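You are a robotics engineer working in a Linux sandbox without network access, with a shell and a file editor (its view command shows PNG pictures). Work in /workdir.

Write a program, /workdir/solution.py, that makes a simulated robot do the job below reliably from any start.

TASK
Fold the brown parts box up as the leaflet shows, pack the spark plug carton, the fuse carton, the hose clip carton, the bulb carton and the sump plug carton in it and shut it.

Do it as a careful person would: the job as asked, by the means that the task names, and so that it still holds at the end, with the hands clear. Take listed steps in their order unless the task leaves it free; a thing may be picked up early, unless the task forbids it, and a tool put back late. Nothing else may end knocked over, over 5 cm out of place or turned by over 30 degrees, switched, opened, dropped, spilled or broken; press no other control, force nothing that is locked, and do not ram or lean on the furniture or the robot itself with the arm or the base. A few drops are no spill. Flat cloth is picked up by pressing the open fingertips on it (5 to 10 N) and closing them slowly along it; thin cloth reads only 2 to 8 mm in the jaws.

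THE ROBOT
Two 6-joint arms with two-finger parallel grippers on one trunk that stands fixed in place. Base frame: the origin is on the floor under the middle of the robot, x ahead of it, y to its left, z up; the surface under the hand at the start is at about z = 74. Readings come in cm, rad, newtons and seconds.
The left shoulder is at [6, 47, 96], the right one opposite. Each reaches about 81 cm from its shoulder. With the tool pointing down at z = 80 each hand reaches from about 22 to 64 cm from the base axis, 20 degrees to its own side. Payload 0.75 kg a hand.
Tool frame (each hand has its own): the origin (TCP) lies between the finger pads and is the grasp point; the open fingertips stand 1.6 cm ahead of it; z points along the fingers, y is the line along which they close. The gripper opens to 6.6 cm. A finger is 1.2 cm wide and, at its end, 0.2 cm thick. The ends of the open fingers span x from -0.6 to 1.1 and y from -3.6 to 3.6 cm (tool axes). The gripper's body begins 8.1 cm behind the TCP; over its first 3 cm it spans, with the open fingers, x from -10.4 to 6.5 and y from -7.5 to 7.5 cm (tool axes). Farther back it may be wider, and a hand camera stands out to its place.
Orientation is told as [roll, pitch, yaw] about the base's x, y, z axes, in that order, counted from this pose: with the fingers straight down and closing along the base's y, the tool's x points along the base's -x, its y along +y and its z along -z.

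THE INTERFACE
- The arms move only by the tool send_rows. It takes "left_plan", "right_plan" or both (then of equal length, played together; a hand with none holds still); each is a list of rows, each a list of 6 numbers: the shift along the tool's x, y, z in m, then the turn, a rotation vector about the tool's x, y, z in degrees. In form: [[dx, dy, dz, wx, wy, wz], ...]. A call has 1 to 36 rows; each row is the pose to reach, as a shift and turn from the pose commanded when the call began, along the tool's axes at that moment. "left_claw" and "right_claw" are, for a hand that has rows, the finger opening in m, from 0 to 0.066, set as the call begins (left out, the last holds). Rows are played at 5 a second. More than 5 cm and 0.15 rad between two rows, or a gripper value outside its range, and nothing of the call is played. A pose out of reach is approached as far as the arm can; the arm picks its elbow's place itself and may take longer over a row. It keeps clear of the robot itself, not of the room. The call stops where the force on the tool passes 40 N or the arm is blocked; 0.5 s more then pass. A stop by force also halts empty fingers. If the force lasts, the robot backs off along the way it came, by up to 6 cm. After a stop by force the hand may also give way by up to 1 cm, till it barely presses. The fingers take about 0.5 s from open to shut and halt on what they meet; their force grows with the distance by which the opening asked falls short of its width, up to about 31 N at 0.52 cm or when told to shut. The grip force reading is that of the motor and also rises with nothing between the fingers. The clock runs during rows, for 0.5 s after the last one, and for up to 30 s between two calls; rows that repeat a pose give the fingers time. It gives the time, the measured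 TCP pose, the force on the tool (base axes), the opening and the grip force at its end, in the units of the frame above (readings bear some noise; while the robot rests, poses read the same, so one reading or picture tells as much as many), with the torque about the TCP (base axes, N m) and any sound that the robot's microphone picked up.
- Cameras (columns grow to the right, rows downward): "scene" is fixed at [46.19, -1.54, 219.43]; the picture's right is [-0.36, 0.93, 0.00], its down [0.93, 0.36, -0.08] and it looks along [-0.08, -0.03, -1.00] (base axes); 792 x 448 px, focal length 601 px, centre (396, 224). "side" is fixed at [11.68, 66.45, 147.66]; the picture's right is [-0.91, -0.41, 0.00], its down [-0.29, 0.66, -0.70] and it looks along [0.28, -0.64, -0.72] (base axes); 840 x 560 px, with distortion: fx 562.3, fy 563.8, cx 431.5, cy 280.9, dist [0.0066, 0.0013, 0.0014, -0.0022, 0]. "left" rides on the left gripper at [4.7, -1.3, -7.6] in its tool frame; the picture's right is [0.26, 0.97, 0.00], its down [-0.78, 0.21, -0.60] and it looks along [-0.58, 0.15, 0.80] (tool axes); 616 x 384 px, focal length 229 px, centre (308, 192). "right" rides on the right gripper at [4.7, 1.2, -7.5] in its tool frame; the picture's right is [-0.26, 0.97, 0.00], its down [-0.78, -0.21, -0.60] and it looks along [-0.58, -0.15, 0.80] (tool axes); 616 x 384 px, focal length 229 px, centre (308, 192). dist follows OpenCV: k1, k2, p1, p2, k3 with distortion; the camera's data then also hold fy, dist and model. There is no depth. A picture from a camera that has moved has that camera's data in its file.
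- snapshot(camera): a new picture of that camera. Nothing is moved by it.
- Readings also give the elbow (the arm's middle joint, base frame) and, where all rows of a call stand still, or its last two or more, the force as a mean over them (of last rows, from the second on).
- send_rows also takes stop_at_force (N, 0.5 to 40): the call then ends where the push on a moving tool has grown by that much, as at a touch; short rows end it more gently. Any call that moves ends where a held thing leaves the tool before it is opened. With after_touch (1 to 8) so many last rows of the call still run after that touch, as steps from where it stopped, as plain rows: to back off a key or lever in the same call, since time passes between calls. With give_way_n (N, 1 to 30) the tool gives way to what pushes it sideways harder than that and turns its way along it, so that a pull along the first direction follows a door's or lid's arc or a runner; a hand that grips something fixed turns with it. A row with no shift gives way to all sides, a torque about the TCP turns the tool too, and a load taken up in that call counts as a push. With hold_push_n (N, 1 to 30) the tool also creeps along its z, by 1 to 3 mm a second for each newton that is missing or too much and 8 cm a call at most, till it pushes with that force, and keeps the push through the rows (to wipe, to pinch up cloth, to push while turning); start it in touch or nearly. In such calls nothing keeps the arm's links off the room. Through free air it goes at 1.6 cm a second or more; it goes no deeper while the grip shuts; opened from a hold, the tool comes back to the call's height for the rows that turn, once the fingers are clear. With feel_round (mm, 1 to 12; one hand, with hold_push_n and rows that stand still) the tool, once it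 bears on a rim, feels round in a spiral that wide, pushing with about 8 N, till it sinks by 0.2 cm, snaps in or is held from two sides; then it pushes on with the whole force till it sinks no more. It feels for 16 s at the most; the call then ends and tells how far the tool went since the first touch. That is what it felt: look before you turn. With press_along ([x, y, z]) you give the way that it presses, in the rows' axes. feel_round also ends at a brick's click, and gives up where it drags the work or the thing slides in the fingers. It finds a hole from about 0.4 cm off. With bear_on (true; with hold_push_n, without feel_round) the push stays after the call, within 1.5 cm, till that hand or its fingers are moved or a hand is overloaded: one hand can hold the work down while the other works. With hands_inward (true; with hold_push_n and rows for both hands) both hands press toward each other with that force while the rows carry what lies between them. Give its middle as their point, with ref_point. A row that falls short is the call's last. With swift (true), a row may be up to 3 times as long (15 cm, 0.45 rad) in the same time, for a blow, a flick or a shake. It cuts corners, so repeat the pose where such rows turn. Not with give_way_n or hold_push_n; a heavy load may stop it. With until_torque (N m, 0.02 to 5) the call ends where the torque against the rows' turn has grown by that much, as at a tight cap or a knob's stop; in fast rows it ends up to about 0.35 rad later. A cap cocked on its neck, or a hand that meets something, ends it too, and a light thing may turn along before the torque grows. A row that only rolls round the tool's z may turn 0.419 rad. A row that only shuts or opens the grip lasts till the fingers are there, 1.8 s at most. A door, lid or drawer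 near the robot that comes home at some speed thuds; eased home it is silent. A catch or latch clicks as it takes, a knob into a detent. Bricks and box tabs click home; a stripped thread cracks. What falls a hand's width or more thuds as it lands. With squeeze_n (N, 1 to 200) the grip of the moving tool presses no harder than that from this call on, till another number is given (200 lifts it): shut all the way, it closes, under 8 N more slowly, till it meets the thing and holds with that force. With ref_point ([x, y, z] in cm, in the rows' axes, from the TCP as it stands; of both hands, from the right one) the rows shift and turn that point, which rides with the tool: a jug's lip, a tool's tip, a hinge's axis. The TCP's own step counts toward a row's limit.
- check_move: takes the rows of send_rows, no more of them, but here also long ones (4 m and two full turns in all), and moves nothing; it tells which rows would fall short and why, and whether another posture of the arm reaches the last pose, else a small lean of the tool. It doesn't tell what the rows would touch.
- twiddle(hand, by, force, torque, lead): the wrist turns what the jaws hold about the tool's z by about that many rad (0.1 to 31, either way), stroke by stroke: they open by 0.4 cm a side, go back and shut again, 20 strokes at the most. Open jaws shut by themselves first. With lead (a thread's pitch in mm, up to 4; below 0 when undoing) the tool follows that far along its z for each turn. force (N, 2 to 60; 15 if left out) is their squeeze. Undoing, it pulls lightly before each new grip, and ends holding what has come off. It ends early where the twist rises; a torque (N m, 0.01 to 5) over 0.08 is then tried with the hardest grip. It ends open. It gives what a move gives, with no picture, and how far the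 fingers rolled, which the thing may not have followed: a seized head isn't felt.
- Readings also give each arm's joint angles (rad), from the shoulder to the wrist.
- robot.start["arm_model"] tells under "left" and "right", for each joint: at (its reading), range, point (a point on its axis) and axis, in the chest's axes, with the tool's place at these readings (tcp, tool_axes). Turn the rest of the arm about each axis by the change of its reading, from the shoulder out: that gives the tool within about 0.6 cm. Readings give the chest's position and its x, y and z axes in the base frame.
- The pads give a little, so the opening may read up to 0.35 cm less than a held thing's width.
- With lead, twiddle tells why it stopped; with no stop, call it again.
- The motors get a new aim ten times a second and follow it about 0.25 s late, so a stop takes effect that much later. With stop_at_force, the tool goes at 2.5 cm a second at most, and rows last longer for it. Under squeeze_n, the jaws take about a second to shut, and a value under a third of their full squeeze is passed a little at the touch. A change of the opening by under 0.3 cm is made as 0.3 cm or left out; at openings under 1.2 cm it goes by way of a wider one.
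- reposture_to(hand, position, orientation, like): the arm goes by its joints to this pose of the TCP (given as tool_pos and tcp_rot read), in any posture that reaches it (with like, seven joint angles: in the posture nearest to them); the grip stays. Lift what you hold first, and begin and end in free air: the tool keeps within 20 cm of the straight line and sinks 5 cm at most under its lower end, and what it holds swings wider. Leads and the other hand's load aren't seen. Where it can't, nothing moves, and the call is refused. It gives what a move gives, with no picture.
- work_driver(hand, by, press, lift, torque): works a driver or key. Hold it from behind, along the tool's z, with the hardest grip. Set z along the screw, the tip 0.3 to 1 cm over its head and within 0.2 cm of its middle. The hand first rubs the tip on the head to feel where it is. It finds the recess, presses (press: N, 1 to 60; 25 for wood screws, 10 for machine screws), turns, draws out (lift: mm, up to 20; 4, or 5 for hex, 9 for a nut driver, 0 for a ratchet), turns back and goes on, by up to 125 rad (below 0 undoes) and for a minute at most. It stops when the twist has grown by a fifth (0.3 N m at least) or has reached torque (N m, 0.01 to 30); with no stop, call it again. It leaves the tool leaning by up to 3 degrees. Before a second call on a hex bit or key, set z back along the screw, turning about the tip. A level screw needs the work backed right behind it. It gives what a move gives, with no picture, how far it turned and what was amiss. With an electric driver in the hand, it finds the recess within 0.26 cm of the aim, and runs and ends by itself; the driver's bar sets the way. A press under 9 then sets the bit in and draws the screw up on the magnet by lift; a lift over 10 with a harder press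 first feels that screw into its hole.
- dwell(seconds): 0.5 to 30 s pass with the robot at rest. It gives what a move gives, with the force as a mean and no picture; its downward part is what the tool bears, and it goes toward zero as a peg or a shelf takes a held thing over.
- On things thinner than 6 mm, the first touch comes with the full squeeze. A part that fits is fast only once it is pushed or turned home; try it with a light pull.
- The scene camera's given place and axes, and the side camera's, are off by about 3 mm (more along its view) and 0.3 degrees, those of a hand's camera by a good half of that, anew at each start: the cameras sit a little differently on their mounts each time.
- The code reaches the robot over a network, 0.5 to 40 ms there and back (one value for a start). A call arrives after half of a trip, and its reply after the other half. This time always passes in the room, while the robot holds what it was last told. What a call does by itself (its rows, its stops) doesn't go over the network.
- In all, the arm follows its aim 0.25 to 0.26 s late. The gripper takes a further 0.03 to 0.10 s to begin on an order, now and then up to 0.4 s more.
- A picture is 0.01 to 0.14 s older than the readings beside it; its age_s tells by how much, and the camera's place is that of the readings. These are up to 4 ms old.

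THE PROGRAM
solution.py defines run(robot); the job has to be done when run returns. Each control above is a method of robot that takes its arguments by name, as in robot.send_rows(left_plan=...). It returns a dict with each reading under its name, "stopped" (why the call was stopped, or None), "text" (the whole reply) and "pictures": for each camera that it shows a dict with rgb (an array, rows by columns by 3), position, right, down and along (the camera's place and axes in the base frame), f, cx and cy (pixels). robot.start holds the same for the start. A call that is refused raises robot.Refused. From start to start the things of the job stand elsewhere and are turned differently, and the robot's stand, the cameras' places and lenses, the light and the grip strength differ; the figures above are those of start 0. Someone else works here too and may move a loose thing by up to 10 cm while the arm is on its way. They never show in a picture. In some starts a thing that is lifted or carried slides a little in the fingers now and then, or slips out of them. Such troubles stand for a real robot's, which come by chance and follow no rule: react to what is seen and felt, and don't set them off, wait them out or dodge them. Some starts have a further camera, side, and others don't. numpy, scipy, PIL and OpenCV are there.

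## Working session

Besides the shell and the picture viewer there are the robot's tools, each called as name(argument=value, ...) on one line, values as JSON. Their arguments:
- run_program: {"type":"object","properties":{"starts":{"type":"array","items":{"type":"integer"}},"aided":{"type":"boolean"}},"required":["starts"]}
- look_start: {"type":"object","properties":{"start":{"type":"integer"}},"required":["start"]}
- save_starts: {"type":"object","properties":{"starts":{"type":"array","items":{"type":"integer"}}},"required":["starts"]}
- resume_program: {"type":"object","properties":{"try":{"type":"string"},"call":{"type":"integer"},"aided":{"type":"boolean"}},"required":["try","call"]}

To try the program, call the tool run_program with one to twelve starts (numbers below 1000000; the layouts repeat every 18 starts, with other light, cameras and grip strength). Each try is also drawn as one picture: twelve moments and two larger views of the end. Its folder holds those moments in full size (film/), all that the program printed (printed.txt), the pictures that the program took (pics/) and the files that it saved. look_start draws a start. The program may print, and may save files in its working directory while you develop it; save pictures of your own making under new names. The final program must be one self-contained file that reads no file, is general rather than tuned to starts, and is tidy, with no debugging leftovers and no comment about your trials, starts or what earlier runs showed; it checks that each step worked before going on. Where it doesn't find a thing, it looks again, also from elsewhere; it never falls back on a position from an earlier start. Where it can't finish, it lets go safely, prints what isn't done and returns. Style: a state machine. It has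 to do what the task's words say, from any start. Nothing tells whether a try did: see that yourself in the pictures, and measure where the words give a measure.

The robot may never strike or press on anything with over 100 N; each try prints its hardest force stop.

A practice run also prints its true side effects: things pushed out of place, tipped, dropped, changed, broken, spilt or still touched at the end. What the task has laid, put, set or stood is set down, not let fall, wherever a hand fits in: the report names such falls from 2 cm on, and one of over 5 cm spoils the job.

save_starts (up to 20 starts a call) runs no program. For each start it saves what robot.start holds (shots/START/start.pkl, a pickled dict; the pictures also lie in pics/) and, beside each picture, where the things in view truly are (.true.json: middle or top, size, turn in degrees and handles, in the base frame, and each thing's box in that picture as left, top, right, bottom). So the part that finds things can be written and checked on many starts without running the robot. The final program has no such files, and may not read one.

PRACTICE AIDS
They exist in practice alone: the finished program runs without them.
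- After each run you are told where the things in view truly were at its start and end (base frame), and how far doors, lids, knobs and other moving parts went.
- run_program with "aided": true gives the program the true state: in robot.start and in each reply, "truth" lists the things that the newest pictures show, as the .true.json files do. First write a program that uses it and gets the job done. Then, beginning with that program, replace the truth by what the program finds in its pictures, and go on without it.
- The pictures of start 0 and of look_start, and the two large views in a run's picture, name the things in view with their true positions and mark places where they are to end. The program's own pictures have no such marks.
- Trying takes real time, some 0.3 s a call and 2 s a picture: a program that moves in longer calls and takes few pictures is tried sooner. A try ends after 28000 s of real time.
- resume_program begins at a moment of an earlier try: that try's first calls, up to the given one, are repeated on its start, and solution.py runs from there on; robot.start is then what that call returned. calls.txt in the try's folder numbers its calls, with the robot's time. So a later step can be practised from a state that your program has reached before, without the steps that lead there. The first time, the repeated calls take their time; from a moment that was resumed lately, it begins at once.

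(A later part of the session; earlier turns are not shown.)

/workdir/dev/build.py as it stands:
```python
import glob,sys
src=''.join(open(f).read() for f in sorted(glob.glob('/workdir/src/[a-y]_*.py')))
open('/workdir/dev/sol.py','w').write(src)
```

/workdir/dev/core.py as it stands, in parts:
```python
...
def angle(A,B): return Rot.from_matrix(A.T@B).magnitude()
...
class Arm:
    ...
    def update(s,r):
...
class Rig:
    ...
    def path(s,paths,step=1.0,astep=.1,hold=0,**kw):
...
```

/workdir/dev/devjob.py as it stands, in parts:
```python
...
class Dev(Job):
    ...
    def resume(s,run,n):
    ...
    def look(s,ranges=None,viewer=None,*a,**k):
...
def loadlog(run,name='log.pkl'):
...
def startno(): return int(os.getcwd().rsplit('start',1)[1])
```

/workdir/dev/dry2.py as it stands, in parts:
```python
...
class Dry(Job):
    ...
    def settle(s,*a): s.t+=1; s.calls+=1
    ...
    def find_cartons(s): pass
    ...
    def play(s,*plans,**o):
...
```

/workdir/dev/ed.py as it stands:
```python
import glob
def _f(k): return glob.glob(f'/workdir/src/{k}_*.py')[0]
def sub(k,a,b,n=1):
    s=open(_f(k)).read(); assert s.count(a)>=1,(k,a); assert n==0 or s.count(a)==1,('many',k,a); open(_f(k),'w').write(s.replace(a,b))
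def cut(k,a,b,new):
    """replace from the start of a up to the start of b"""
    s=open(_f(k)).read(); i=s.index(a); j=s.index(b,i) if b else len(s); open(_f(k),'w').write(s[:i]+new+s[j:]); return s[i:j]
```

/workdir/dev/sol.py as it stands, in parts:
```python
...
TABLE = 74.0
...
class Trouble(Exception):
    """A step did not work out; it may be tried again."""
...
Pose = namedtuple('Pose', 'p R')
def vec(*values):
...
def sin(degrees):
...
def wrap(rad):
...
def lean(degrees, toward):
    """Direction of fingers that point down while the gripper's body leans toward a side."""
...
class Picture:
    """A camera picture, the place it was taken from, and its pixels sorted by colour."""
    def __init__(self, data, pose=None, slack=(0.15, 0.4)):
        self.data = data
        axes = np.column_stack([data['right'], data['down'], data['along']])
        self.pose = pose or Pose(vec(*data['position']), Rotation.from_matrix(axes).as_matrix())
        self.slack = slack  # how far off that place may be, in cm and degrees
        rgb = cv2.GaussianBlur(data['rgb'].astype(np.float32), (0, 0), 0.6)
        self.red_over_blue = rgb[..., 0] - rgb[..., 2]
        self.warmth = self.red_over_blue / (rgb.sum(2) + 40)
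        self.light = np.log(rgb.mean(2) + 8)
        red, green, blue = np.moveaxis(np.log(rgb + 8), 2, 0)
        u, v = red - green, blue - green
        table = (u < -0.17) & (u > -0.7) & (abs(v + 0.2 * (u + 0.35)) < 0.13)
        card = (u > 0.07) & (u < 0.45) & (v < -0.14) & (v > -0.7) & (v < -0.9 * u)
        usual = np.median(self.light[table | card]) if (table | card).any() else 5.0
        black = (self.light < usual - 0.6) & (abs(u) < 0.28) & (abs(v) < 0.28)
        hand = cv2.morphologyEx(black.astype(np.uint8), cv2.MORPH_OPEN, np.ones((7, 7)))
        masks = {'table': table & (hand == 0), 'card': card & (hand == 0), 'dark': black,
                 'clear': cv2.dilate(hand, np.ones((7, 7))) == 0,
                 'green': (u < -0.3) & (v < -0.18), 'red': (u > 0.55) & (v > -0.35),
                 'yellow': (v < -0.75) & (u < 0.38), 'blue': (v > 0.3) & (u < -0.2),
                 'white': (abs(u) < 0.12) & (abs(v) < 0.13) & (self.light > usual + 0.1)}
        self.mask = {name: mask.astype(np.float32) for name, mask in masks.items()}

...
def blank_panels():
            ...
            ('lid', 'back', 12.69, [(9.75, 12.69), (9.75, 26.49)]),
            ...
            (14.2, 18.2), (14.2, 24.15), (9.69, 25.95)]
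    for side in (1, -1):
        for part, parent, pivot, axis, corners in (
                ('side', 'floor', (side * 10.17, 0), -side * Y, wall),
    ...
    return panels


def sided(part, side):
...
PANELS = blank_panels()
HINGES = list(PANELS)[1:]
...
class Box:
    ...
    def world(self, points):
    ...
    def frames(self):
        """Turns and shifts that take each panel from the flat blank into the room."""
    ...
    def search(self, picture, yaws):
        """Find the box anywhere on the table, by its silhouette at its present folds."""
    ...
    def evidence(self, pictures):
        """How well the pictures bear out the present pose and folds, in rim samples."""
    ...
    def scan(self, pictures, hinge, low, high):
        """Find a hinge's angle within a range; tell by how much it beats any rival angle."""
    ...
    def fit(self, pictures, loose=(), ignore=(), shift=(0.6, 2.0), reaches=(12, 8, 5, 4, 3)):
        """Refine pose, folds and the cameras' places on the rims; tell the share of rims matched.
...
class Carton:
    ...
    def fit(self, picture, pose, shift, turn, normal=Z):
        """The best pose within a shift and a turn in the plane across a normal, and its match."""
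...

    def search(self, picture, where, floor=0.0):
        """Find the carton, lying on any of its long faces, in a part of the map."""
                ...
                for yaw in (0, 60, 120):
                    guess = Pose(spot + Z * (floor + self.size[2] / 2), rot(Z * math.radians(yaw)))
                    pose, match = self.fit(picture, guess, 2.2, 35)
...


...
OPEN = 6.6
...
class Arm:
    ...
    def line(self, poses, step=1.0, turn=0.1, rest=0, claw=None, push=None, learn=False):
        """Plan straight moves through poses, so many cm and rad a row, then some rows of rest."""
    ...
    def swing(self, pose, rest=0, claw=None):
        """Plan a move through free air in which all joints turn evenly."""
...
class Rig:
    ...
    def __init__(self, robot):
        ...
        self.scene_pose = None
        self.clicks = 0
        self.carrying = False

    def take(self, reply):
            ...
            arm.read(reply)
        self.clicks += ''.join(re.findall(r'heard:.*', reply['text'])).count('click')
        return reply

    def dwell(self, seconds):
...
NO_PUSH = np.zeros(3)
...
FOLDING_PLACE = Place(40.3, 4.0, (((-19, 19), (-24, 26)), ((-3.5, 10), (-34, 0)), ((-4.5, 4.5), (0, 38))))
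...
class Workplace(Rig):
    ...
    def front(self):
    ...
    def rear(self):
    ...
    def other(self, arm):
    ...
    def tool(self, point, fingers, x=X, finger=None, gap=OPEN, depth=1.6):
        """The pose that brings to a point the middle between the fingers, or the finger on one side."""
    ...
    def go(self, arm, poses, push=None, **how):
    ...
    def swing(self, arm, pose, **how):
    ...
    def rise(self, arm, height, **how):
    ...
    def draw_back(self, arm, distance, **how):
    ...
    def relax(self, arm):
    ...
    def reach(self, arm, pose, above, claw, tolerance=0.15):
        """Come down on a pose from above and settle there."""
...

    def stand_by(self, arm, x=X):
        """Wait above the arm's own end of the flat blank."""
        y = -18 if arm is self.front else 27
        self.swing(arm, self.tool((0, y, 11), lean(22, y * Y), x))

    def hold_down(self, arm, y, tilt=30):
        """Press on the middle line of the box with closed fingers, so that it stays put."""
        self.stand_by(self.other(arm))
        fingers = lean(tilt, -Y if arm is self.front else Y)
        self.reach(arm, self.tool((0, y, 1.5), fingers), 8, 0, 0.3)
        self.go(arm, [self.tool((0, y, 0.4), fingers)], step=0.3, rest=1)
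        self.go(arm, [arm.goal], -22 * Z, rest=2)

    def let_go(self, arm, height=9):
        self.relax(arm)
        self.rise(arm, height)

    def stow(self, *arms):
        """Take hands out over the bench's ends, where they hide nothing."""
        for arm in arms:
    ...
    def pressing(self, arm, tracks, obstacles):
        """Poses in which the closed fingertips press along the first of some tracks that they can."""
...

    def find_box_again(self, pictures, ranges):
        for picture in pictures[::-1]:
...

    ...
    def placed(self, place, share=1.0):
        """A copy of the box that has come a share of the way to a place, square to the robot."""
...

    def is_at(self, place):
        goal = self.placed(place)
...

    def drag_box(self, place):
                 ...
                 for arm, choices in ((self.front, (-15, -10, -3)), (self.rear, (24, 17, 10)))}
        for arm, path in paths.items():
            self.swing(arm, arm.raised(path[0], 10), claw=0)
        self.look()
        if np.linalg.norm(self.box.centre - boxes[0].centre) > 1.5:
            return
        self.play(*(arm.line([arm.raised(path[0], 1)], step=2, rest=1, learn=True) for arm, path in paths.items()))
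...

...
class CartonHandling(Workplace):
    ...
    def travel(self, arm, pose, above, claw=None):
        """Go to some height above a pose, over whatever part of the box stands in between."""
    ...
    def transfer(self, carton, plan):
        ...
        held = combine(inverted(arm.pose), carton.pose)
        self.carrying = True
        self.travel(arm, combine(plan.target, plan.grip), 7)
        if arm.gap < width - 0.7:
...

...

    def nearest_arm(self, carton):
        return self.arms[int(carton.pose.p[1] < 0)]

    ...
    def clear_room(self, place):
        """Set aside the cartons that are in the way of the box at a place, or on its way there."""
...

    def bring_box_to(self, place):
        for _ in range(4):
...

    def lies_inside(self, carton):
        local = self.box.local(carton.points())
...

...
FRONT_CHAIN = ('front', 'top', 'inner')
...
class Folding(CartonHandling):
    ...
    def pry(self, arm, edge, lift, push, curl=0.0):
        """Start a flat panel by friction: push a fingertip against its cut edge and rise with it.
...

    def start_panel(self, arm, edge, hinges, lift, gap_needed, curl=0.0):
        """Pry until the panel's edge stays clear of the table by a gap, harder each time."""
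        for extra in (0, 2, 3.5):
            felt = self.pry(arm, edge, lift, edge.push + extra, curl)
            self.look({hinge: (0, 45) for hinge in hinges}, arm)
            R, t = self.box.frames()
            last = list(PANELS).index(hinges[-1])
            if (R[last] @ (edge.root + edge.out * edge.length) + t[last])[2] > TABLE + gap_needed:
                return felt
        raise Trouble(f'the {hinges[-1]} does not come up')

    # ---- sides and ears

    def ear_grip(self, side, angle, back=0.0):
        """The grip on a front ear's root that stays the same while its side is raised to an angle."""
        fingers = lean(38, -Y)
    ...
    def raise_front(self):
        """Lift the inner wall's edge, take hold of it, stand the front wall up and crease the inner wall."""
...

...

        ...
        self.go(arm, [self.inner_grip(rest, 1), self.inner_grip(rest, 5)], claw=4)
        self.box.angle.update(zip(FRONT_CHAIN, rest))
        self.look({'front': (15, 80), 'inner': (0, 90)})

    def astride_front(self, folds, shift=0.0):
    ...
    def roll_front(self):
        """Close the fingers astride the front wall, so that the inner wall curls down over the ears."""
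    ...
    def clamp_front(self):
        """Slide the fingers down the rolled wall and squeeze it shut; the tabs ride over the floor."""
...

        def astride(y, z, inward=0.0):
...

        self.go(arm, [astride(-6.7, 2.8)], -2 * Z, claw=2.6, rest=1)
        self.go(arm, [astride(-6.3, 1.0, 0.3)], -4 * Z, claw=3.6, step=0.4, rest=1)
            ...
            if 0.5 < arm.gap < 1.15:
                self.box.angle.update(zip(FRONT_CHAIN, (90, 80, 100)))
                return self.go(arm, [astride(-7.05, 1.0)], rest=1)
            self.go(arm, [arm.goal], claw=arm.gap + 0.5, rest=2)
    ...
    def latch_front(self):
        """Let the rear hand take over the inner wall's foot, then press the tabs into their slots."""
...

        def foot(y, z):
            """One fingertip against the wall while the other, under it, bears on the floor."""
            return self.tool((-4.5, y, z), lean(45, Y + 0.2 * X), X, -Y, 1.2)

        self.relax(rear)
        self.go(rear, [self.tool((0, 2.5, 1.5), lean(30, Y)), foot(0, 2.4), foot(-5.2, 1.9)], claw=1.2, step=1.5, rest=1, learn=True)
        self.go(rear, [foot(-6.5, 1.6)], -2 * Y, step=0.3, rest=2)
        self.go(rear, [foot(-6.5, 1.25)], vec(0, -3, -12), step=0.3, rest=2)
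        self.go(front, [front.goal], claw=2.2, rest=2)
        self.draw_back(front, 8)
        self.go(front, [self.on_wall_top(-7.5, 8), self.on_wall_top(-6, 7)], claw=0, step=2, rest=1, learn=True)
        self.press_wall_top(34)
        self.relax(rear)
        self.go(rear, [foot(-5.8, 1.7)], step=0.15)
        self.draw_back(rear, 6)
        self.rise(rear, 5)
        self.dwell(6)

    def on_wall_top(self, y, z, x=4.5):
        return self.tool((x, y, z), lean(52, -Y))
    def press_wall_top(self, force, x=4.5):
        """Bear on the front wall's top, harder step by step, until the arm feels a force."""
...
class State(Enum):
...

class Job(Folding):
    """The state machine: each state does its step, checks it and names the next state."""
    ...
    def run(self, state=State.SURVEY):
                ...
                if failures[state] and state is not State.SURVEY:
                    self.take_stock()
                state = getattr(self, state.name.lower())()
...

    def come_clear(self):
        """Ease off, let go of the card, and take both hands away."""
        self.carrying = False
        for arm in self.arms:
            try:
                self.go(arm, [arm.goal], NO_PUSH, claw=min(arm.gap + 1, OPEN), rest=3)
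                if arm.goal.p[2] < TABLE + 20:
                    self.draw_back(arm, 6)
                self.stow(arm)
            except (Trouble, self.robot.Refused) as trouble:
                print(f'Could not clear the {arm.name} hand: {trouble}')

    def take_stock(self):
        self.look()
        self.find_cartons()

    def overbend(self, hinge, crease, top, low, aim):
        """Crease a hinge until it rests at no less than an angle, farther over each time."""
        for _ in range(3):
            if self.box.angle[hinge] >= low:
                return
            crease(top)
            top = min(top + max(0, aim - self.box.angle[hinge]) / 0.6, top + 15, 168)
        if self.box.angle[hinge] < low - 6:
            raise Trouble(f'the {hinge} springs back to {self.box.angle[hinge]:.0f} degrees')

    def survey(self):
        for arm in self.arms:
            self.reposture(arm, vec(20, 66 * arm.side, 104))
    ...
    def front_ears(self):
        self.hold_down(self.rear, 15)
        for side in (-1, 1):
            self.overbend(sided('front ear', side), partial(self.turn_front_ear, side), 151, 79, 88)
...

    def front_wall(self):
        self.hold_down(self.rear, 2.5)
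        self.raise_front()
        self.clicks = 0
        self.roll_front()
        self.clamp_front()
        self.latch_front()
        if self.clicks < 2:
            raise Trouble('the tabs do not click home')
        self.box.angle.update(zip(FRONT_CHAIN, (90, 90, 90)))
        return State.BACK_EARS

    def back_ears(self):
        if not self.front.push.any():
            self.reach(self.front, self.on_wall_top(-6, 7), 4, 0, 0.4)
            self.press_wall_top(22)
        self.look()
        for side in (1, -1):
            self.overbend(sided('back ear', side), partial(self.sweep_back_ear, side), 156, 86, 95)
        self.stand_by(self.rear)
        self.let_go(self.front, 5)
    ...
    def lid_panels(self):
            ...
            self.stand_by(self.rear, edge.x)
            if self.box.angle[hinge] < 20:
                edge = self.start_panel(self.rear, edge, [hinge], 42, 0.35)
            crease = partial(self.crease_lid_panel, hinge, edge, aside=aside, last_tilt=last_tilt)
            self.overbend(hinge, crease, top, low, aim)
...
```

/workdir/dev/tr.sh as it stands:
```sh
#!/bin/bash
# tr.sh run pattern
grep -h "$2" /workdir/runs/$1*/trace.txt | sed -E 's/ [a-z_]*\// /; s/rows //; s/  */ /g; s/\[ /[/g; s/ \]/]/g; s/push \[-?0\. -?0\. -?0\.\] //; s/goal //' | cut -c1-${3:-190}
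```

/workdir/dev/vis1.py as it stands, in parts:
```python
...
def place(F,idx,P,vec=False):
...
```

```bash
cd /workdir/dev; LOG=1 python w.py 062 right,left 312,313,314 - 640; cp v.png v1.png; ls ../runs/062_start9/film; python - <<'E'
from devjob import *
L=loadlog('062'); print([(l['n'],l['cam']) for l in L])
E
```

```text
00_459s.png
01_476s.png
02_481s.png
03_483s.png
04_488s.png
05_491s.png
06_495s.png
07_498s.png
08_504s.png
09_507s.png
10_512s.png
11_512s.png
[(313, 'left'), (314, 'right'), (315, 'scene')]
```

View /workdir/dev/v1.png

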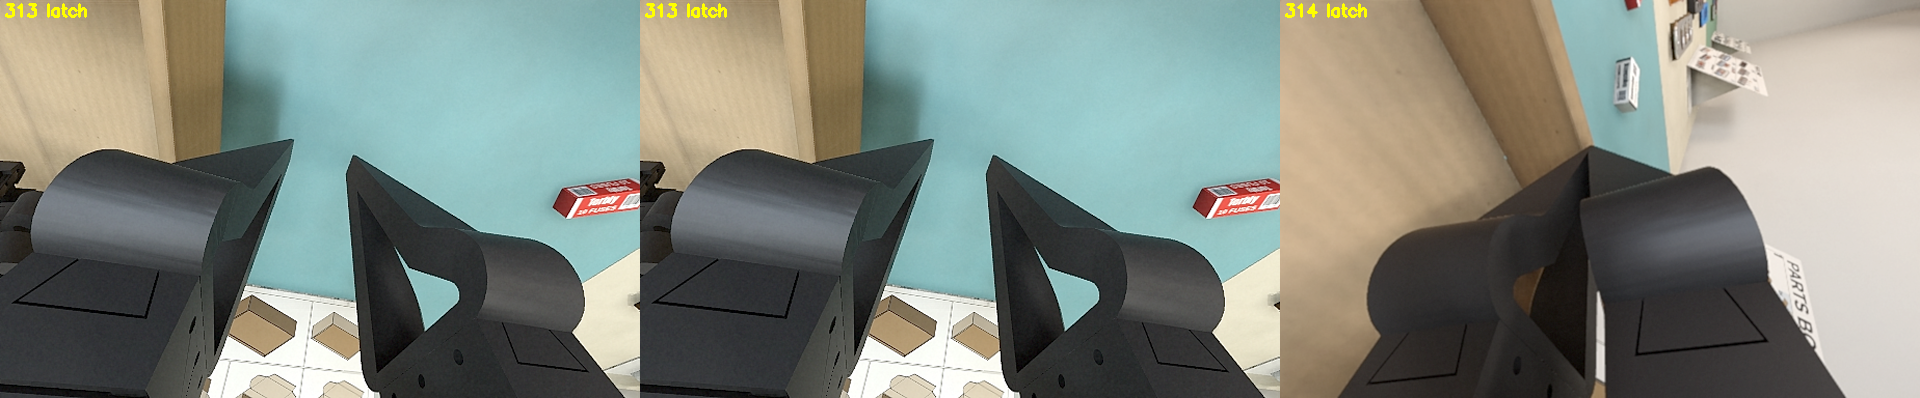

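```bash
cd /workdir/dev; cat > e.py <<'E'
from ed import *
cut('f','''        def foot(y, z):
            """One''',"    def on_wall_top(",'''        def foot(y, z):
            return self.tool((-4.5, y, z), lean(44, Y + 0.2 * X))

        self.relax(rear)
        self.go(rear, [self.tool((0, 2.5, 1.5), lean(30, Y)), foot(0, 1.5), foot(-5, 1.0)], step=1.5, rest=1, learn=True)
        self.go(rear, [foot(-6.3, 0.8)], -2 * Y, step=0.3, rest=2)
        self.go(rear, [foot(-6.3, 0.45)], vec(0, -3, -11), step=0.3, rest=2)
        self.go(front, [front.goal], claw=2.2, rest=2)
        self.draw_back(front, 8)
        self.go(front, [self.on_wall_top(-7.5, 8), self.on_wall_top(-6, 7)], claw=0, step=2, rest=1, learn=True)
        self.press_wall_top(35)
        self.dwell(3)
        self.go(rear, [rear.goal], -2 * Y, rest=5)
        self.go(rear, [foot(-5.6, 0.8)], NO_PUSH, step=0.1)
        self.draw_back(rear, 6)
        self.rise(rear, 5)
        self.dwell(4)

''')
E
python e.py; python build.py; cat > ../solution.py <<'E'
import sys; sys.path.insert(0,'/workdir/dev')
from devjob import *
@practice
def run(g):
    g.resume(54,{9:263,7:234}[startno()]); g.clicks=0
    g.roll_front()
    g.robot.watch=['front','top','inner','near side','far side','near front ear','far front ear']; g.robot.cams=['scene']
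    g.clamp_front(); g.latch_front(); g.stack.append('latch_end')
    g.let_go(g.front,6); g.dwell(3); g.look({'front':(30,95)})
E
```

```text
(no output)
```

resume_program(try="054_start9", call=263, aided=true)

```text
start 9: the program ran to its end; ended at 523 s after 61 calls; force stops 0; side effects: none; picture: runs/063_start9/film.png
truly, at the start (base frame, cm): brown parts box middle [43.3, 3.7, 74.1], turned 171.0 degrees; spark plug carton middle [26.3, 44.3, 75.1], turned 0.0 degrees; brown parts box inside top [43.3, 3.6, 74.3], turned 171.0 degrees; fuse carton middle [36.9, 43.5, 75.0], turned 117.0 degrees; hose clip carton middle [42.2, 33.8, 75.2], turned 141.0 degrees; bulb carton middle [50.1, -31.8, 75.1], turned 116.0 degrees; sump plug carton middle [65.7, -33.5, 75.1], turned 178.0 degrees; brown parts box right back ear middle [29.2, -4.3, 74.1], turned to 0.0 degrees (shut 90.0, open 0.0); brown parts box right front ear middle [32.1, 15.5, 74.1], turned to -0.0 degrees (shut 90.0, open 0.0); brown parts box right lid wing middle [28.8, -14.3, 74.1], turned to 0.0 degrees (shut 90.0, open 0.0); brown parts box right side middle [30.6, 5.6, 74.1], turned to 0.0 degrees (shut 90.0, open 0.0); brown parts box inner wall middle [45.7, 19.6, 74.1], turned to -0.0 degrees (shut 90.0, open 0.0); brown parts box wall top middle [45.3, 16.6, 74.1], turned to -0.0 degrees (shut 90.0, open 0.0); brown parts box back wall middle [41.8, -6.2, 74.1], turned to -0.0 degrees (shut 90.0, open 0.0); brown parts box front wall middle [44.8, 13.7, 74.1], turned to -0.0 degrees (shut 90.0, open 0.0); brown parts box lid middle [40.4, -15.7, 74.1], turned to -0.0 degrees (shut 90.0, open 0.0)
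truly, at the end (base frame, cm): brown parts box middle [41.0, 4.5, 74.1], turned -179.0 degrees; spark plug carton middle [26.3, 44.3, 75.1], turned 0.0 degrees; brown parts box inside top [41.0, 4.3, 74.3], turned -179.0 degrees; fuse carton middle [36.9, 43.5, 75.0], turned 117.0 degrees; hose clip carton middle [48.4, 32.0, 75.2], turned 139.0 degrees; bulb carton middle [50.7, -36.0, 75.1], turned 117.0 degrees; sump plug carton middle [65.7, -33.5, 75.1], turned 178.0 degrees; brown parts box wall top middle [40.9, 11.6, 79.4], turned to 92.7 degrees (shut 90.0, open 0.0); brown parts box right front ear middle [33.7, 11.5, 76.8], turned to 89.6 degrees (shut 90.0, open 0.0); brown parts box inner wall middle [40.9, 11.2, 76.8], turned to 86.5 degrees (shut 90.0, open 0.0); brown parts box front wall middle [40.9, 11.9, 76.8], turned to 89.5 degrees (shut 90.0, open 0.0); brown parts box left side middle [51.1, 4.6, 76.8], turned to 90.2 degrees (shut 90.0, open 0.0); brown parts box right side middle [30.8, 4.3, 76.8], turned to 89.9 degrees (shut 90.0, open 0.0); brown parts box left back ear middle [53.0, -4.8, 76.8], turned to -37.1 degrees (shut 90.0, open 0.0); brown parts box back wall middle [41.1, -5.6, 74.1], turned to -0.0 degrees (shut 90.0, open 0.0); brown parts box right back ear middle [29.5, -5.3, 76.8], turned to -29.8 degrees (shut 90.0, open 0.0)
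truly, parts that move: brown parts box right back ear turns from 90 (shut) to 0 (open) degrees: 0 at the start, -29.8 to 0 on the way, -29.8 at the end; brown parts box right front ear turns from 90 (shut) to 0 (open) degrees: -0 at the start, -0 to 90.3 on the way, 89.6 at the end; brown parts box right lid wing turns from 90 (shut) to 0 (open) degrees: 0 at the start, 0 to 0 on the way, 0 at the end; brown parts box right side turns from 90 (shut) to 0 (open) degrees: 0 at the start, 0 to 89.9 on the way, 89.9 at the end; brown parts box inner wall turns from 90 (shut) to 0 (open) degrees: -0 at the start, -0 to 139.5 on the way, 86.5 at the end; brown parts box wall top turns from 90 (shut) to 0 (open) degrees: -0 at the start, -0 to 95 on the way, 92.7 at the end; brown parts box back wall turns from 90 (shut) to 0 (open) degrees: -0 at the start, -0.5 to 0.2 on the way, -0 at the end; brown parts box front wall turns from 90 (shut) to 0 (open) degrees: -0 at the start, -0 to 90.5 on the way, 89.5 at the end
```

```bash
cd /workdir/dev; for r in 063; do cat ../runs/${r}_*/out.txt | cut -c1-200; ./tr.sh $r 'latch' 210; done
```

```text
roll_front @263 t=0
   !! call 270 stopped: stopped in row 4 (left hand): the held thing left the tool; the commanded pose is now the measured one | clock: 473.9 left_tool_pos: [35.15, 10.92, 78.96] left_tcp_rot: [-0.272
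clamp_front @271 t=475
latch_front @279 t=482
   !! call 298 heard: click, click
      look@324 box [40.73  4.49] 180.3 err [-0.27 -0.01] -0.7 front=88(89.5) top=80(92.7) inner=100(86.5)
end @324 t=522 real 137 cpu 2
281 483 latch_front r 3 [-0.22 3.34 1.79] off [-0.34 -0.04 -0.02] F [2.3 2.7 2.5] gap 0.0 || [-0.36 -0.01] 1 90 58 121 90 90 90 90
283 486 latch_front r 10 [-4.53 -3.89 2.18] off [-0.05 -0.04 -0.12] F [1.4 1.6 0.9] gap 0.0 || [-0.36 -0.11] 1 90 59 121 90 90 90 90
285 488 latch_front r 7 [-4.53 -5.19 1.98] off [0.63 -0.48 0.04] F [2.3 3.2 1.2] push [-0. -2. 0.] gap 0.0 || [-0.56 -0.21] 1 90 59 121 90 90 90 90
287 489 latch_front r 4 [-4.53 -5.19 1.63] off [0.8 -0.62 -0.01] F [-0.1 3.9 12.7] push [0. -3. -11.] gap 0.0 || [-0.56 -0.31] 1 90 59 121 90 90 90 90
289 491 latch_front l 3 [5.77 -7.05 2.58] off [-0.16 -0.23 0.04] F [-0.3 1. -1.2] gap 2.21 || [-0.56 -0.31] 1 90 58 120 90 90 90 90
291 492 latch_front l 4 [8.76 -7.05 9.99] off [-0.07 -0.03 -0.11] F [-1.4 2.3 -0.8] gap 2.21 || [-0.56 -0.31] 1 90 58 120 90 90 90 90
293 495 latch_front l 12 [4.25 -7.26 7.99] off [0.08 -0.03 -0.26] F [1.8 -1.3 0.7] gap 0.0 || [-0.56 -0.31] 1 90 58 120 90 90 90 90
295 497 latch_front l 6 [4.25 -7.26 6.49] off [0.11 -0.06 0.14] F [5.29 -7.9 12.4] push [0. 0. -5.] gap 0.0 || [-0.56 -0.31] 1 90 60 119 90 90 90 90
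297 498 latch_front l 4 [4.25 -7.26 6.34] off [0.16 0.07 0.21] F [1.4 -2.2 19.1] push [0. 0. -14.] gap 0.0 || [-0.56 -0.31] 1 90 72 108 90 90 90 90
299 500 latch_front l 4 [4.25 -7.26 6.34] off [0.2 0.09 0.05] F [0.8 0.5 29.4] push [0. 0. -26.58] gap 0.0 || [-0.56 -0.31] 1 90 80 100 90 90 90 90
301 501 latch_front l 4 [4.25 -7.26 6.34] off [0.2 0.07 0.01] F [0.2 0.4 30.6] push [0. 0. -31.05] gap 0.0 || [-0.56 -0.31] 1 90 85 96 90 90 90 90
303 502 latch_front l 4 [4.25 -7.26 6.34] off [0.18 -0.01 -0.08] F [-1. 3.4 32.5] push [0. 0. -34.56] gap 0.0 || [-0.56 -0.31] 1 90 93 88 90 90 90 90
307 508 latch_front r 6 [-4.53 -5.19 1.63] off [0.74 -0.67 -0.] F [2.3 3.6 3.1] push [-0. -2. 0.] gap 0.0 || [-0.56 -0.31] 1 90 95 86 90 90 90 90
309 510 latch_front r 8 [-4.53 -4.49 1.98] off [-0.05 -0.03 -0.02] F [-2.8 -3.7 -1.8] gap 0.0 || [-0.56 -0.31] 1 90 95 86 90 90 90 90
311 511 latch_front r 3 [-3.71 -0.4 6.29] off [-0.21 0.03 -0.02] F [-1.6 -2.7 -1.6] gap 0.0 || [-0.56 -0.31] 1 90 95 86 90 90 90 90
313 512 latch_front r 2 [-3.71 -0.4 11.29] off [-0.06 0.13 -0.08] F [0.1 -0.1 -1.7] gap 0.0 || [-0.56 -0.31] 1 90 95 86 90 90 90 90
317 518 latch_end l 3 [4.25 -7.26 6.34] off [-0.03 0.22 -0.04] F [0.6 0.2 0.5] gap 0.0 || [-0.66 -0.31] 1 90 93 86 90 90 90 90
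319 519 latch_end l 3 [4.25 -7.26 12.34] off [0.11 0.15 0.08] F [-1.4 0.1 -1.8] gap 0.0 || [-0.66 -0.31] 1 90 93 86 90 90 90 90
```

```bash
cd /workdir/dev; cat > t3.py <<'E'
from devjob import *
for run in ('061','062','063'):
    L=loadlog(run)[-3:]
    pics=[Picture(l['pic'],Pose(*l['pose']),l['slack']) for l in L]
    box=L[-1]['box']; box.angle.update(front=90,top=90,inner=90)
    if run=='062': box.centre[1]-=7
    print(run,box.fit(pics,ignore=['front']))
    for ps in (pics,pics[-1:]):
        box.angle.update(front=90,top=90,inner=90); e=box.evidence(ps)
        o=[]
        for f in (45,52,60,68):
            box.angle.update(front=f,top=38,inner=80); o.append(round(box.evidence(ps)-e))
        box.angle.update(front=90,top=90,inner=90); box.scan(ps,'front',35,95)
        print('   open-closed',o,'scan',box.angle['front'])
E
python t3.py
```

```text
061 0.7
   open-closed [132, 324, 104, -30] scan 44.0
   open-closed [112, 144, 66, -12] scan 50.0
062 0.6352357320099256
   open-closed [-237, -272, -251, -239] scan 89.0
   open-closed [-152, -176, -185, -171] scan 86.0
063 0.8729582577132486
   open-closed [-360, -371, -371, -365] scan 89.0
   open-closed [-172, -180, -172, -194] scan 89.0
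```

```bash
cd /workdir/dev; cat > e.py <<'E'
from ed import *
# --- motion: no more click counting
sub('c',"        self.clicks = 0\n        self.carrying = False\n","        self.carrying = None  # the arm that holds a carton, and the pose in which it took it\n")
sub('c',"        self.clicks += ''.join(re.findall(r'heard:.*', reply['text'])).count('click')\n","")
sub('e',"        self.carrying = True\n","        self.carrying = arm, pick\n")
sub('e',"        self.carrying = False\n","        self.carrying = None\n")
sub('e',"    def nearest_arm(self",'''    def put_back(self):
        """Return a carton that is still in the fingers to where it was taken from."""
        (arm, pick), self.carrying = self.carrying, None
        if arm.gap > 1.5:
            self.travel(arm, pick, 4)
            self.go(arm, [pick], step=0.7, rest=2)

    def nearest_arm(self''')
sub('b',"'card': card & (hand == 0), 'dark': black,","'card': card & (hand == 0),")
sub('b',"def search(self, picture, where, floor=0.0):","def search(self, picture, where):")
sub('b',"spot + Z * (floor + self.size[2] / 2)","spot + Z * self.size[2] / 2")
# --- workplace
cut('d',"    def stand_by(","    def let_go(",'''    def stand_by(self, arm, x=X):
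        """Wait above the arm's own end of the blank."""
        y, height = (-18, 11) if arm is self.front else (27, 11 + 22 * sin(self.box.angle['back']))
        self.swing(arm, self.tool((0, y, height), lean(22, y * Y), x))

    def hold_down(self, arm, y, tilt=30):
        """Press on the middle line of the box with closed fingers, so that it stays put."""
        def fingertips(z):
            return self.tool((0, y, z), lean(tilt, -Y if arm is self.front else Y))

        self.stand_by(self.other(arm))
        self.swing(arm, fingertips(9.5), claw=0, rest=1)
        self.check_box_unmoved()
        self.go(arm, [fingertips(1.5)], step=2, rest=1, learn=True)
        self.settle(arm, 0.3)
        self.go(arm, [fingertips(0.4)], step=0.3, rest=1)
        self.go(arm, [arm.goal], -22 * Z, rest=2)

''')
sub('d',"    def find_box_again(",'''    def check_box_unmoved(self):
        centre, yaw = self.box.centre, self.box.yaw
        self.look()
        if np.linalg.norm(self.box.centre - centre) + 15 * abs(wrap(self.box.yaw - yaw)) > 2.5:
            raise Trouble('the box has been moved')

    def find_box_again(''')
cut('d',"    def is_at(","        for arm, path in paths.items():\n            self.swing",'''    def is_at(self, place, slack):
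        goal = self.placed(place)
        return (abs(vec(*(goal.centre - self.box.centre)[:2], goal.yaw - self.box.yaw)) < slack * vec(0.9, 2, 0.05)).all()

    def drag_box(self, place):
        """Press a fingertip of each hand on the card and slide it to a place."""
        boxes = [self.placed(place, share) for share in np.linspace(0, 1, 13)]
        obstacles = self.obstacles()
        front = (-3,) if self.box.angle['front'] else (-15, -10, -3)
        rear = (4,) if self.box.angle['back'] else (24, 17, 10)
        paths = {arm: self.pressing(arm, [[box.world((0, y, 0.4)) for box in boxes] for y in choices], obstacles)
                 for arm, choices in ((self.front, front), (self.rear, rear))}
''')
cut('e',"    def bring_box_to(","    def lies_inside",'''    def bring_box_to(self, place, slack=1.0):
        for _ in range(4):
            self.clear_room(place)
            if self.is_at(place, slack):
                return
            self.drag_box(place)
        raise Trouble('the box does not slide to its place')

''')
# --- folding
cut('f',"    def start_panel(","    # ---- sides",'''    def start_panel(self, arm, edge, hinges, lift, gap_needed, curl=0.0):
        """Pry until the panel's edge stays clear of the table by a gap, harder each time."""
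        def is_up():
            R, t = (each[list(PANELS).index(hinges[-1])] for each in self.box.frames())
            return (R @ (edge.root + edge.out * edge.length) + t)[2] > TABLE + gap_needed

        felt, extras = edge, [0, 2, 3.5]
        while not is_up():
            if not extras:
                raise Trouble(f'the {hinges[-1]} does not come up')
            felt = self.pry(arm, edge, lift, edge.push + extras.pop(0), curl)
            self.look({hinge: (0, 45) for hinge in hinges}, arm)
        return felt

''')
sub('f',"        self.box.angle.update(zip(FRONT_CHAIN, rest))\n        self.look({'front': (15, 80), 'inner': (0, 90)})\n","        self.box.angle.update(zip(FRONT_CHAIN, rest))\n")
sub('f',"""        self.go(arm, [astride(-6.7, 2.8)], -2 * Z""","""        self.box.angle.update(zip(FRONT_CHAIN, (52, 35, 82)))  # as it springs back if it is let go
        self.go(arm, [astride(-6.7, 2.8)], -2 * Z""")
sub('f',"                self.box.angle.update(zip(FRONT_CHAIN, (90, 80, 100)))\n","")
sub('f',"        self.dwell(3)\n        self.go(rear, [rear.goal], -2 * Y, rest=5)","        self.dwell(2)\n        self.go(rear, [rear.goal], -2 * Y, rest=5)")
sub('f',"        self.rise(rear, 5)\n        self.dwell(4)\n","        self.rise(rear, 8)\n        self.dwell(3)\n        self.let_go(front, 5)\n")
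# --- job
cut('g',"    def come_clear(","    def overbend(",'''    def come_clear(self):
        """Ease off, let go of whatever is held, and take both hands away."""
        for arm in self.arms:
            try:
                if self.carrying and self.carrying[0] is arm:
                    self.put_back()
                self.play(arm.line([arm.goal], push=NO_PUSH, rest=2))
                self.play(arm.line([arm.goal], claw=min(arm.gap + 2.5, OPEN), rest=2))
                if arm.goal.p[2] < TABLE + 20:
                    self.draw_back(arm, 6)
                    self.rise(arm, 6)
            except (Trouble, self.robot.Refused) as trouble:
                print(f'Could not free the {arm.name} hand: {trouble}')
        for arm in self.arms:
            try:
                self.stow(arm)
            except (Trouble, self.robot.Refused) as trouble:
                print(f'Could not stow the {arm.name} hand: {trouble}')

    def take_stock(self, state):
        """Find everything anew after a failure, with the folds that the failed step may have changed."""
        self.find_cartons()
        if state is not State.PACK:
            self.stand_by(self.front)
        self.look({hinge: span for hinge in HINGES for name, span in UNSURE.get(state, {}).items()
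                   if hinge in (name, sided(name, 1), sided(name, -1))})

''')
sub('g',"self.take_stock()","self.take_stock(state)")
sub('g',"class Job(Folding):",'''# The hinges that a step works on, with the range in which a failure may leave each.
UNSURE = {State.SIDES: {'side': (0, 111), 'front ear': (-33, 54)},
          State.FRONT_EARS: {'front ear': (-33, 120)},
          State.FRONT_WALL: {'front': (0, 93)},
          State.BACK_EARS: {'back ear': (-45, 120)},
          State.LID_PANELS: {'wing': (0, 120), 'flap': (0, 120)},
          State.BACK_WALL: {'back': (0, 90)},
          State.SHUT: {'back': (0, 93), 'lid': (0, 93)}}


class Job(Folding):''')
sub('g',"        self.hold_down(self.rear, 15)\n","        self.bring_box_to(FOLDING_PLACE, 1.8)\n        self.hold_down(self.rear, 15)\n")
cut('g',"    def front_wall(","        for side in (1, -1):\n            self.overbend(sided('back ear'",'''    def front_wall(self):
        self.bring_box_to(FOLDING_PLACE, 1.8)
        self.hold_down(self.rear, 2.5)
        if self.box.angle['inner'] < 40:
            self.raise_front()
        self.roll_front()
        self.clamp_front()
        self.latch_front()
        sprung = dict(self.box.angle)
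        self.box.angle.update(zip(FRONT_CHAIN, (90, 90, 90)))
        if self.look({'front': (35, 95)})['front'] < 80:
            self.box.angle = sprung
            raise Trouble('the tabs do not hold')
        return State.BACK_EARS

    def back_ears(self):
        self.bring_box_to(FOLDING_PLACE, 2.2)
        self.reach(self.front, self.on_wall_top(-6, 7), 4, 0, 0.4)
        self.press_wall_top(22)
''')
sub('g',"        self.look()\n        self.bring_box_to(FOLDING_PLACE)\n","        self.look()\n        self.bring_box_to(FOLDING_PLACE, 1.4)\n")
sub('g',"            if self.box.angle[hinge] < 20:\n                edge = self.start_panel(self.rear, edge, [hinge], 42, 0.35)\n","            edge = self.start_panel(self.rear, edge, [hinge], 42, 0.35)\n")
E
python e.py; python build.py; cat dry2.py | head -70
```

```text
"""dry run: ideal arms, truth instead of vision"""
import traceback,sys,json,pickle,time
from sol import *
from scipy.spatial.distance import cdist
np.set_printoptions(precision=1,suppress=True,linewidth=200)
class Fake:
    class Refused(Exception): pass
    def __init__(s,n): s.start=pickle.load(open(f'/workdir/shots/{n}/start.pkl','rb'))
def truth(n):
    import glob
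    T={}
    for f in glob.glob(f'/workdir/shots/{n}/pics/*.true.json'): T.update({t['name']:t for t in json.load(open(f))['things']})
    return T
REST={'side':92,'front ear':88,'back ear':95,'wing':95,'flap':76}
class Dry(Job):
    TRIES=1
    def __init__(s,n,verbose=0):
        super().__init__(Fake(n)); s.T=truth(n); s.verbose=verbose; s.t=0; s.calls=0; s.npic=0; s.clear(); s.moves=[]; s.stack=[]
    def clear(s): s.where={}; s.w=dict(apart=99,low=99,plat=99,leaf=0,q1=0,cart=99)
    def reposture(s,arm,p): arm.q=arm.inverse(Pose(p,TOOL_DOWN)); arm.restart()
    def dwell(s,t): s.t+=t; s.calls+=1
    def settle(s,*a): s.t+=1; s.calls+=1
    def find_blank(s):
        s.bench,s.leaflet=bench_maps(Picture(s.robot.start['pictures']['scene'])); b=s.T['brown parts box']
        s.box=Box(vec(*b['centre'][:2],74),math.radians(b['yaw']))
        for c in s.cartons:
            t=s.T.get(c.name+' carton'); c.pose=Pose(vec(*t['centre']),rot(Z*math.radians(t['yaw'])))
    def calibrate_on_blank(s):
        for arm in s.arms:
            for offset, away, across, roll in CALIBRATION_VIEWS:
                point = s.box.centre + vec(*offset) * [1, arm.side, 1]
                out = unit((point - arm.shoulder) * [1, 1, 0])
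                axes = frame(-Z + out * away + np.cross(Z, out) * across * arm.side, rot(Z * math.radians(roll * arm.side)) @ -out)
                s.swing(arm, arm.raised(Pose(point, axes), 0), claw=OPEN, rest=2)
            s.stow(arm)
    def find_cartons(s): pass
    def spot(s,*a): s.npic+=1; return 0.
    def hand_picture(s,a): return None
    def look(s,ranges=None,viewer=None):
        s.npic+=3
        for h in ranges or {}:
            if ranges[h][1]<=45: s.box.angle[h]=20
            elif ranges[h][1]>100: s.box.angle[h]=[v for k,v in REST.items() if k in h][0]
        return s.box.angle
    def pinch(s,arm,what): s.go(arm,[arm.goal],claw=0,rest=4)
    def transfer(s,c,plan):
        s.moves.append(f'{c.name}:{plan.arm.name[0]}:{plan.cost:.1f}'); s.cw=c.size[1]; c.fit=lambda *a:(None,0); s.cur=c
        r=super().transfer(c,plan); s.cw=0; s.cur=None; return r
    def slide(s,c): s.moves.append(f'SLIDE {c.name}'); s.cur=c; super().slide(c); s.cur=None
    cw=0; cur=None
    def latch_front(s): s.cw=1; super().latch_front(); s.cw=0; s.clicks=2
    def play(s,*plans,**o):
        n=max(len(p.rows) for p in plans); w=s.w; s.t+=n*.2+.5; s.calls+=1
        for p in plans:
            if p.claw is not None: p.arm.gap=max(p.claw,s.cw)
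            if p.push is not None: p.arm.push=p.push
        if s.box is None or s.cartons[0].pose is None: return
        others=cKDTree(np.vstack([c.points() for c in s.cartons if c is not s.cur and c not in s.packed]+[np.zeros((1,3))]))
        for k in range(n):
            for p in plans:
                A=p.arm; q=p.rows[min(k,len(p.rows)-1)]
                if abs(q-A.wanted).max()>.5: print('JUMP',s.stack,A.name,A.wanted,q)
                A.q=A.wanted=q; w['q1']=max(w['q1'],q[1])
            P={A:A.pose.p+gripper_points(A.gap)@A.pose.R.T for A in s.arms}
            old=dict(w)
            if np.linalg.norm(s.arms[0].pose.p-s.arms[1].pose.p)<35: w['apart']=min(w['apart'],cdist(*P.values()).min())
            for p in plans:
                A=p.arm; x=P[A]; b=x[gripper_points(A.gap)[:,2]<-7]; w['low']=min(w['low'],b[:,2].min()-74)
                w['plat']=min(w['plat'],np.hypot((x[:,0]-18).clip(0),(x[:,2]-83.3).clip(0)).min()); w['leaf']=max(w['leaf'],(x[:,0]-.8*(x[:,2]-74))[abs(x[:,1])<46].max(initial=0))
                w['cart']=min(w['cart'],others.query(x,distance_upper_bound=9)[0].min())
```

```bash
cd /workdir/dev; cat > e.py <<'E'
from ed import *
sub('d',"(-3,) if self.box.angle['front'] else","(-3,) if self.box.angle['front'] > 5 else")
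sub('d',"(4,) if self.box.angle['back'] else","(5,) if self.box.angle['back'] > 5 else")
sub('g',"""        self.find_cartons()
        if state is not State.PACK:
            self.stand_by(self.front)
""","""        self.look()
        self.find_cartons()
        self.stand_by(self.front)
""")
E
python e.py; python build.py; sed -i 's/    def latch_front(s): s.cw=1; super().latch_front(); s.cw=0; s.clicks=2/    def clamp_front(s): s.cw=1; super().clamp_front(); s.cw=0/' dry2.py; sed -n 70,100p dry2.py; python dry2.py 0 0 7 2>&1 | cut -c1-250
```

```text
                w['cart']=min(w['cart'],others.query(x,distance_upper_bound=9)[0].min())
            for key in w:
                if w[key]!=old[key]: s.where[key]=' '.join(f'{f.name}:{f.lineno}' for f in traceback.extract_stack()[:-1] if 'sol.py' in f.filename and f.name not in('run','go','swing'))[-75:]+f' row {k}/{n}'
def traced(name):
    def f(s,*a,**k):
        s.clear(); s.stack=[name]; t=s.t
        try: return getattr(Job,name)(s,*a,**k)
        finally:
            w=s.w; bad=[f'\n        {k} {s.where[k]}' for k,b in dict(apart=w['apart']<1.3,low=w['low']<1.5,plat=w['plat']<1.3,leaf=w['leaf']>59.5 and name!='pack',cart=w['cart']<1).items() if b]
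            if s.verbose or bad: print('  ',name,f't {s.t-t:.0f}',' '.join(f'{k} {v:.1f}' if k!='q1' else f'q1 {v:.2f}' for k,v in w.items()),*bad)
    return f
for x in list(State)[:-1]: setattr(Dry,x.name.lower(),traced(x.name.lower()))
if __name__=='__main__':
    for n in map(int,sys.argv[2:]):
        t0=time.time(); g=Dry(n,int(sys.argv[1])); print('start',n); g.run(); print('  t %.0f calls %d pics %d cpu %.0f'%(g.t,g.calls,g.npic,time.time()-t0),g.moves)
start 0
   front_wall t 110 apart 1.3 low 1.5 plat 6.0 leaf 48.5 q1 1.10 cart 5.6 
        low front_wall:1785 latch_front:1552 row 1/4
The box is folded, packed and shut.
  t 953 calls 481 pics 114 cpu 20 ['spark plug:l:0.0', 'fuse:l:0.4', 'hose clip:l:0.1', 'bulb:r:0.5', 'spark plug:l:1.5', 'fuse:l:2.4', 'hose clip:l:1.0', 'bulb:r:1.3', 'sump plug:r:1.4']
start 7
   front_wall t 110 apart 1.3 low 1.5 plat 6.0 leaf 48.5 q1 1.10 cart 5.1 
        low front_wall:1785 latch_front:1552 row 1/4
The box is folded, packed and shut.
  t 928 calls 465 pics 112 cpu 20 ['fuse:l:0.4', 'bulb:r:0.1', 'sump plug:r:0.2', 'spark plug:l:4.6', 'fuse:l:3.0', 'hose clip:l:1.4', 'bulb:r:1.1', 'sump plug:r:1.5']
```

```bash
cd /workdir; cat >> dev/devjob.py <<'E'
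def watched(g,name,hinges,cams=('scene',)):
    f=getattr(g,name)
    def w(*a,**k):
        g.robot.watch=hinges; g.robot.cams=list(cams)
        try: return f(*a,**k)
        finally: g.robot.watch=None
    setattr(g,name,w)
E
cat > solution.py <<'E'
import sys; sys.path.insert(0,'/workdir/dev')
from devjob import *
@practice
def run(g):
    Job.TRIES=2
    H=['back','lid','flap','near wing','far wing','near back ear','far back ear']
    for n in ('lift_lid','raise_back','close_lid'): watched(g,n,H,['scene']+(['side'] if n=='close_lid' and 'side' in g.robot.start['pictures'] else []))
    g.run()
E
```

```text
(no output)
```

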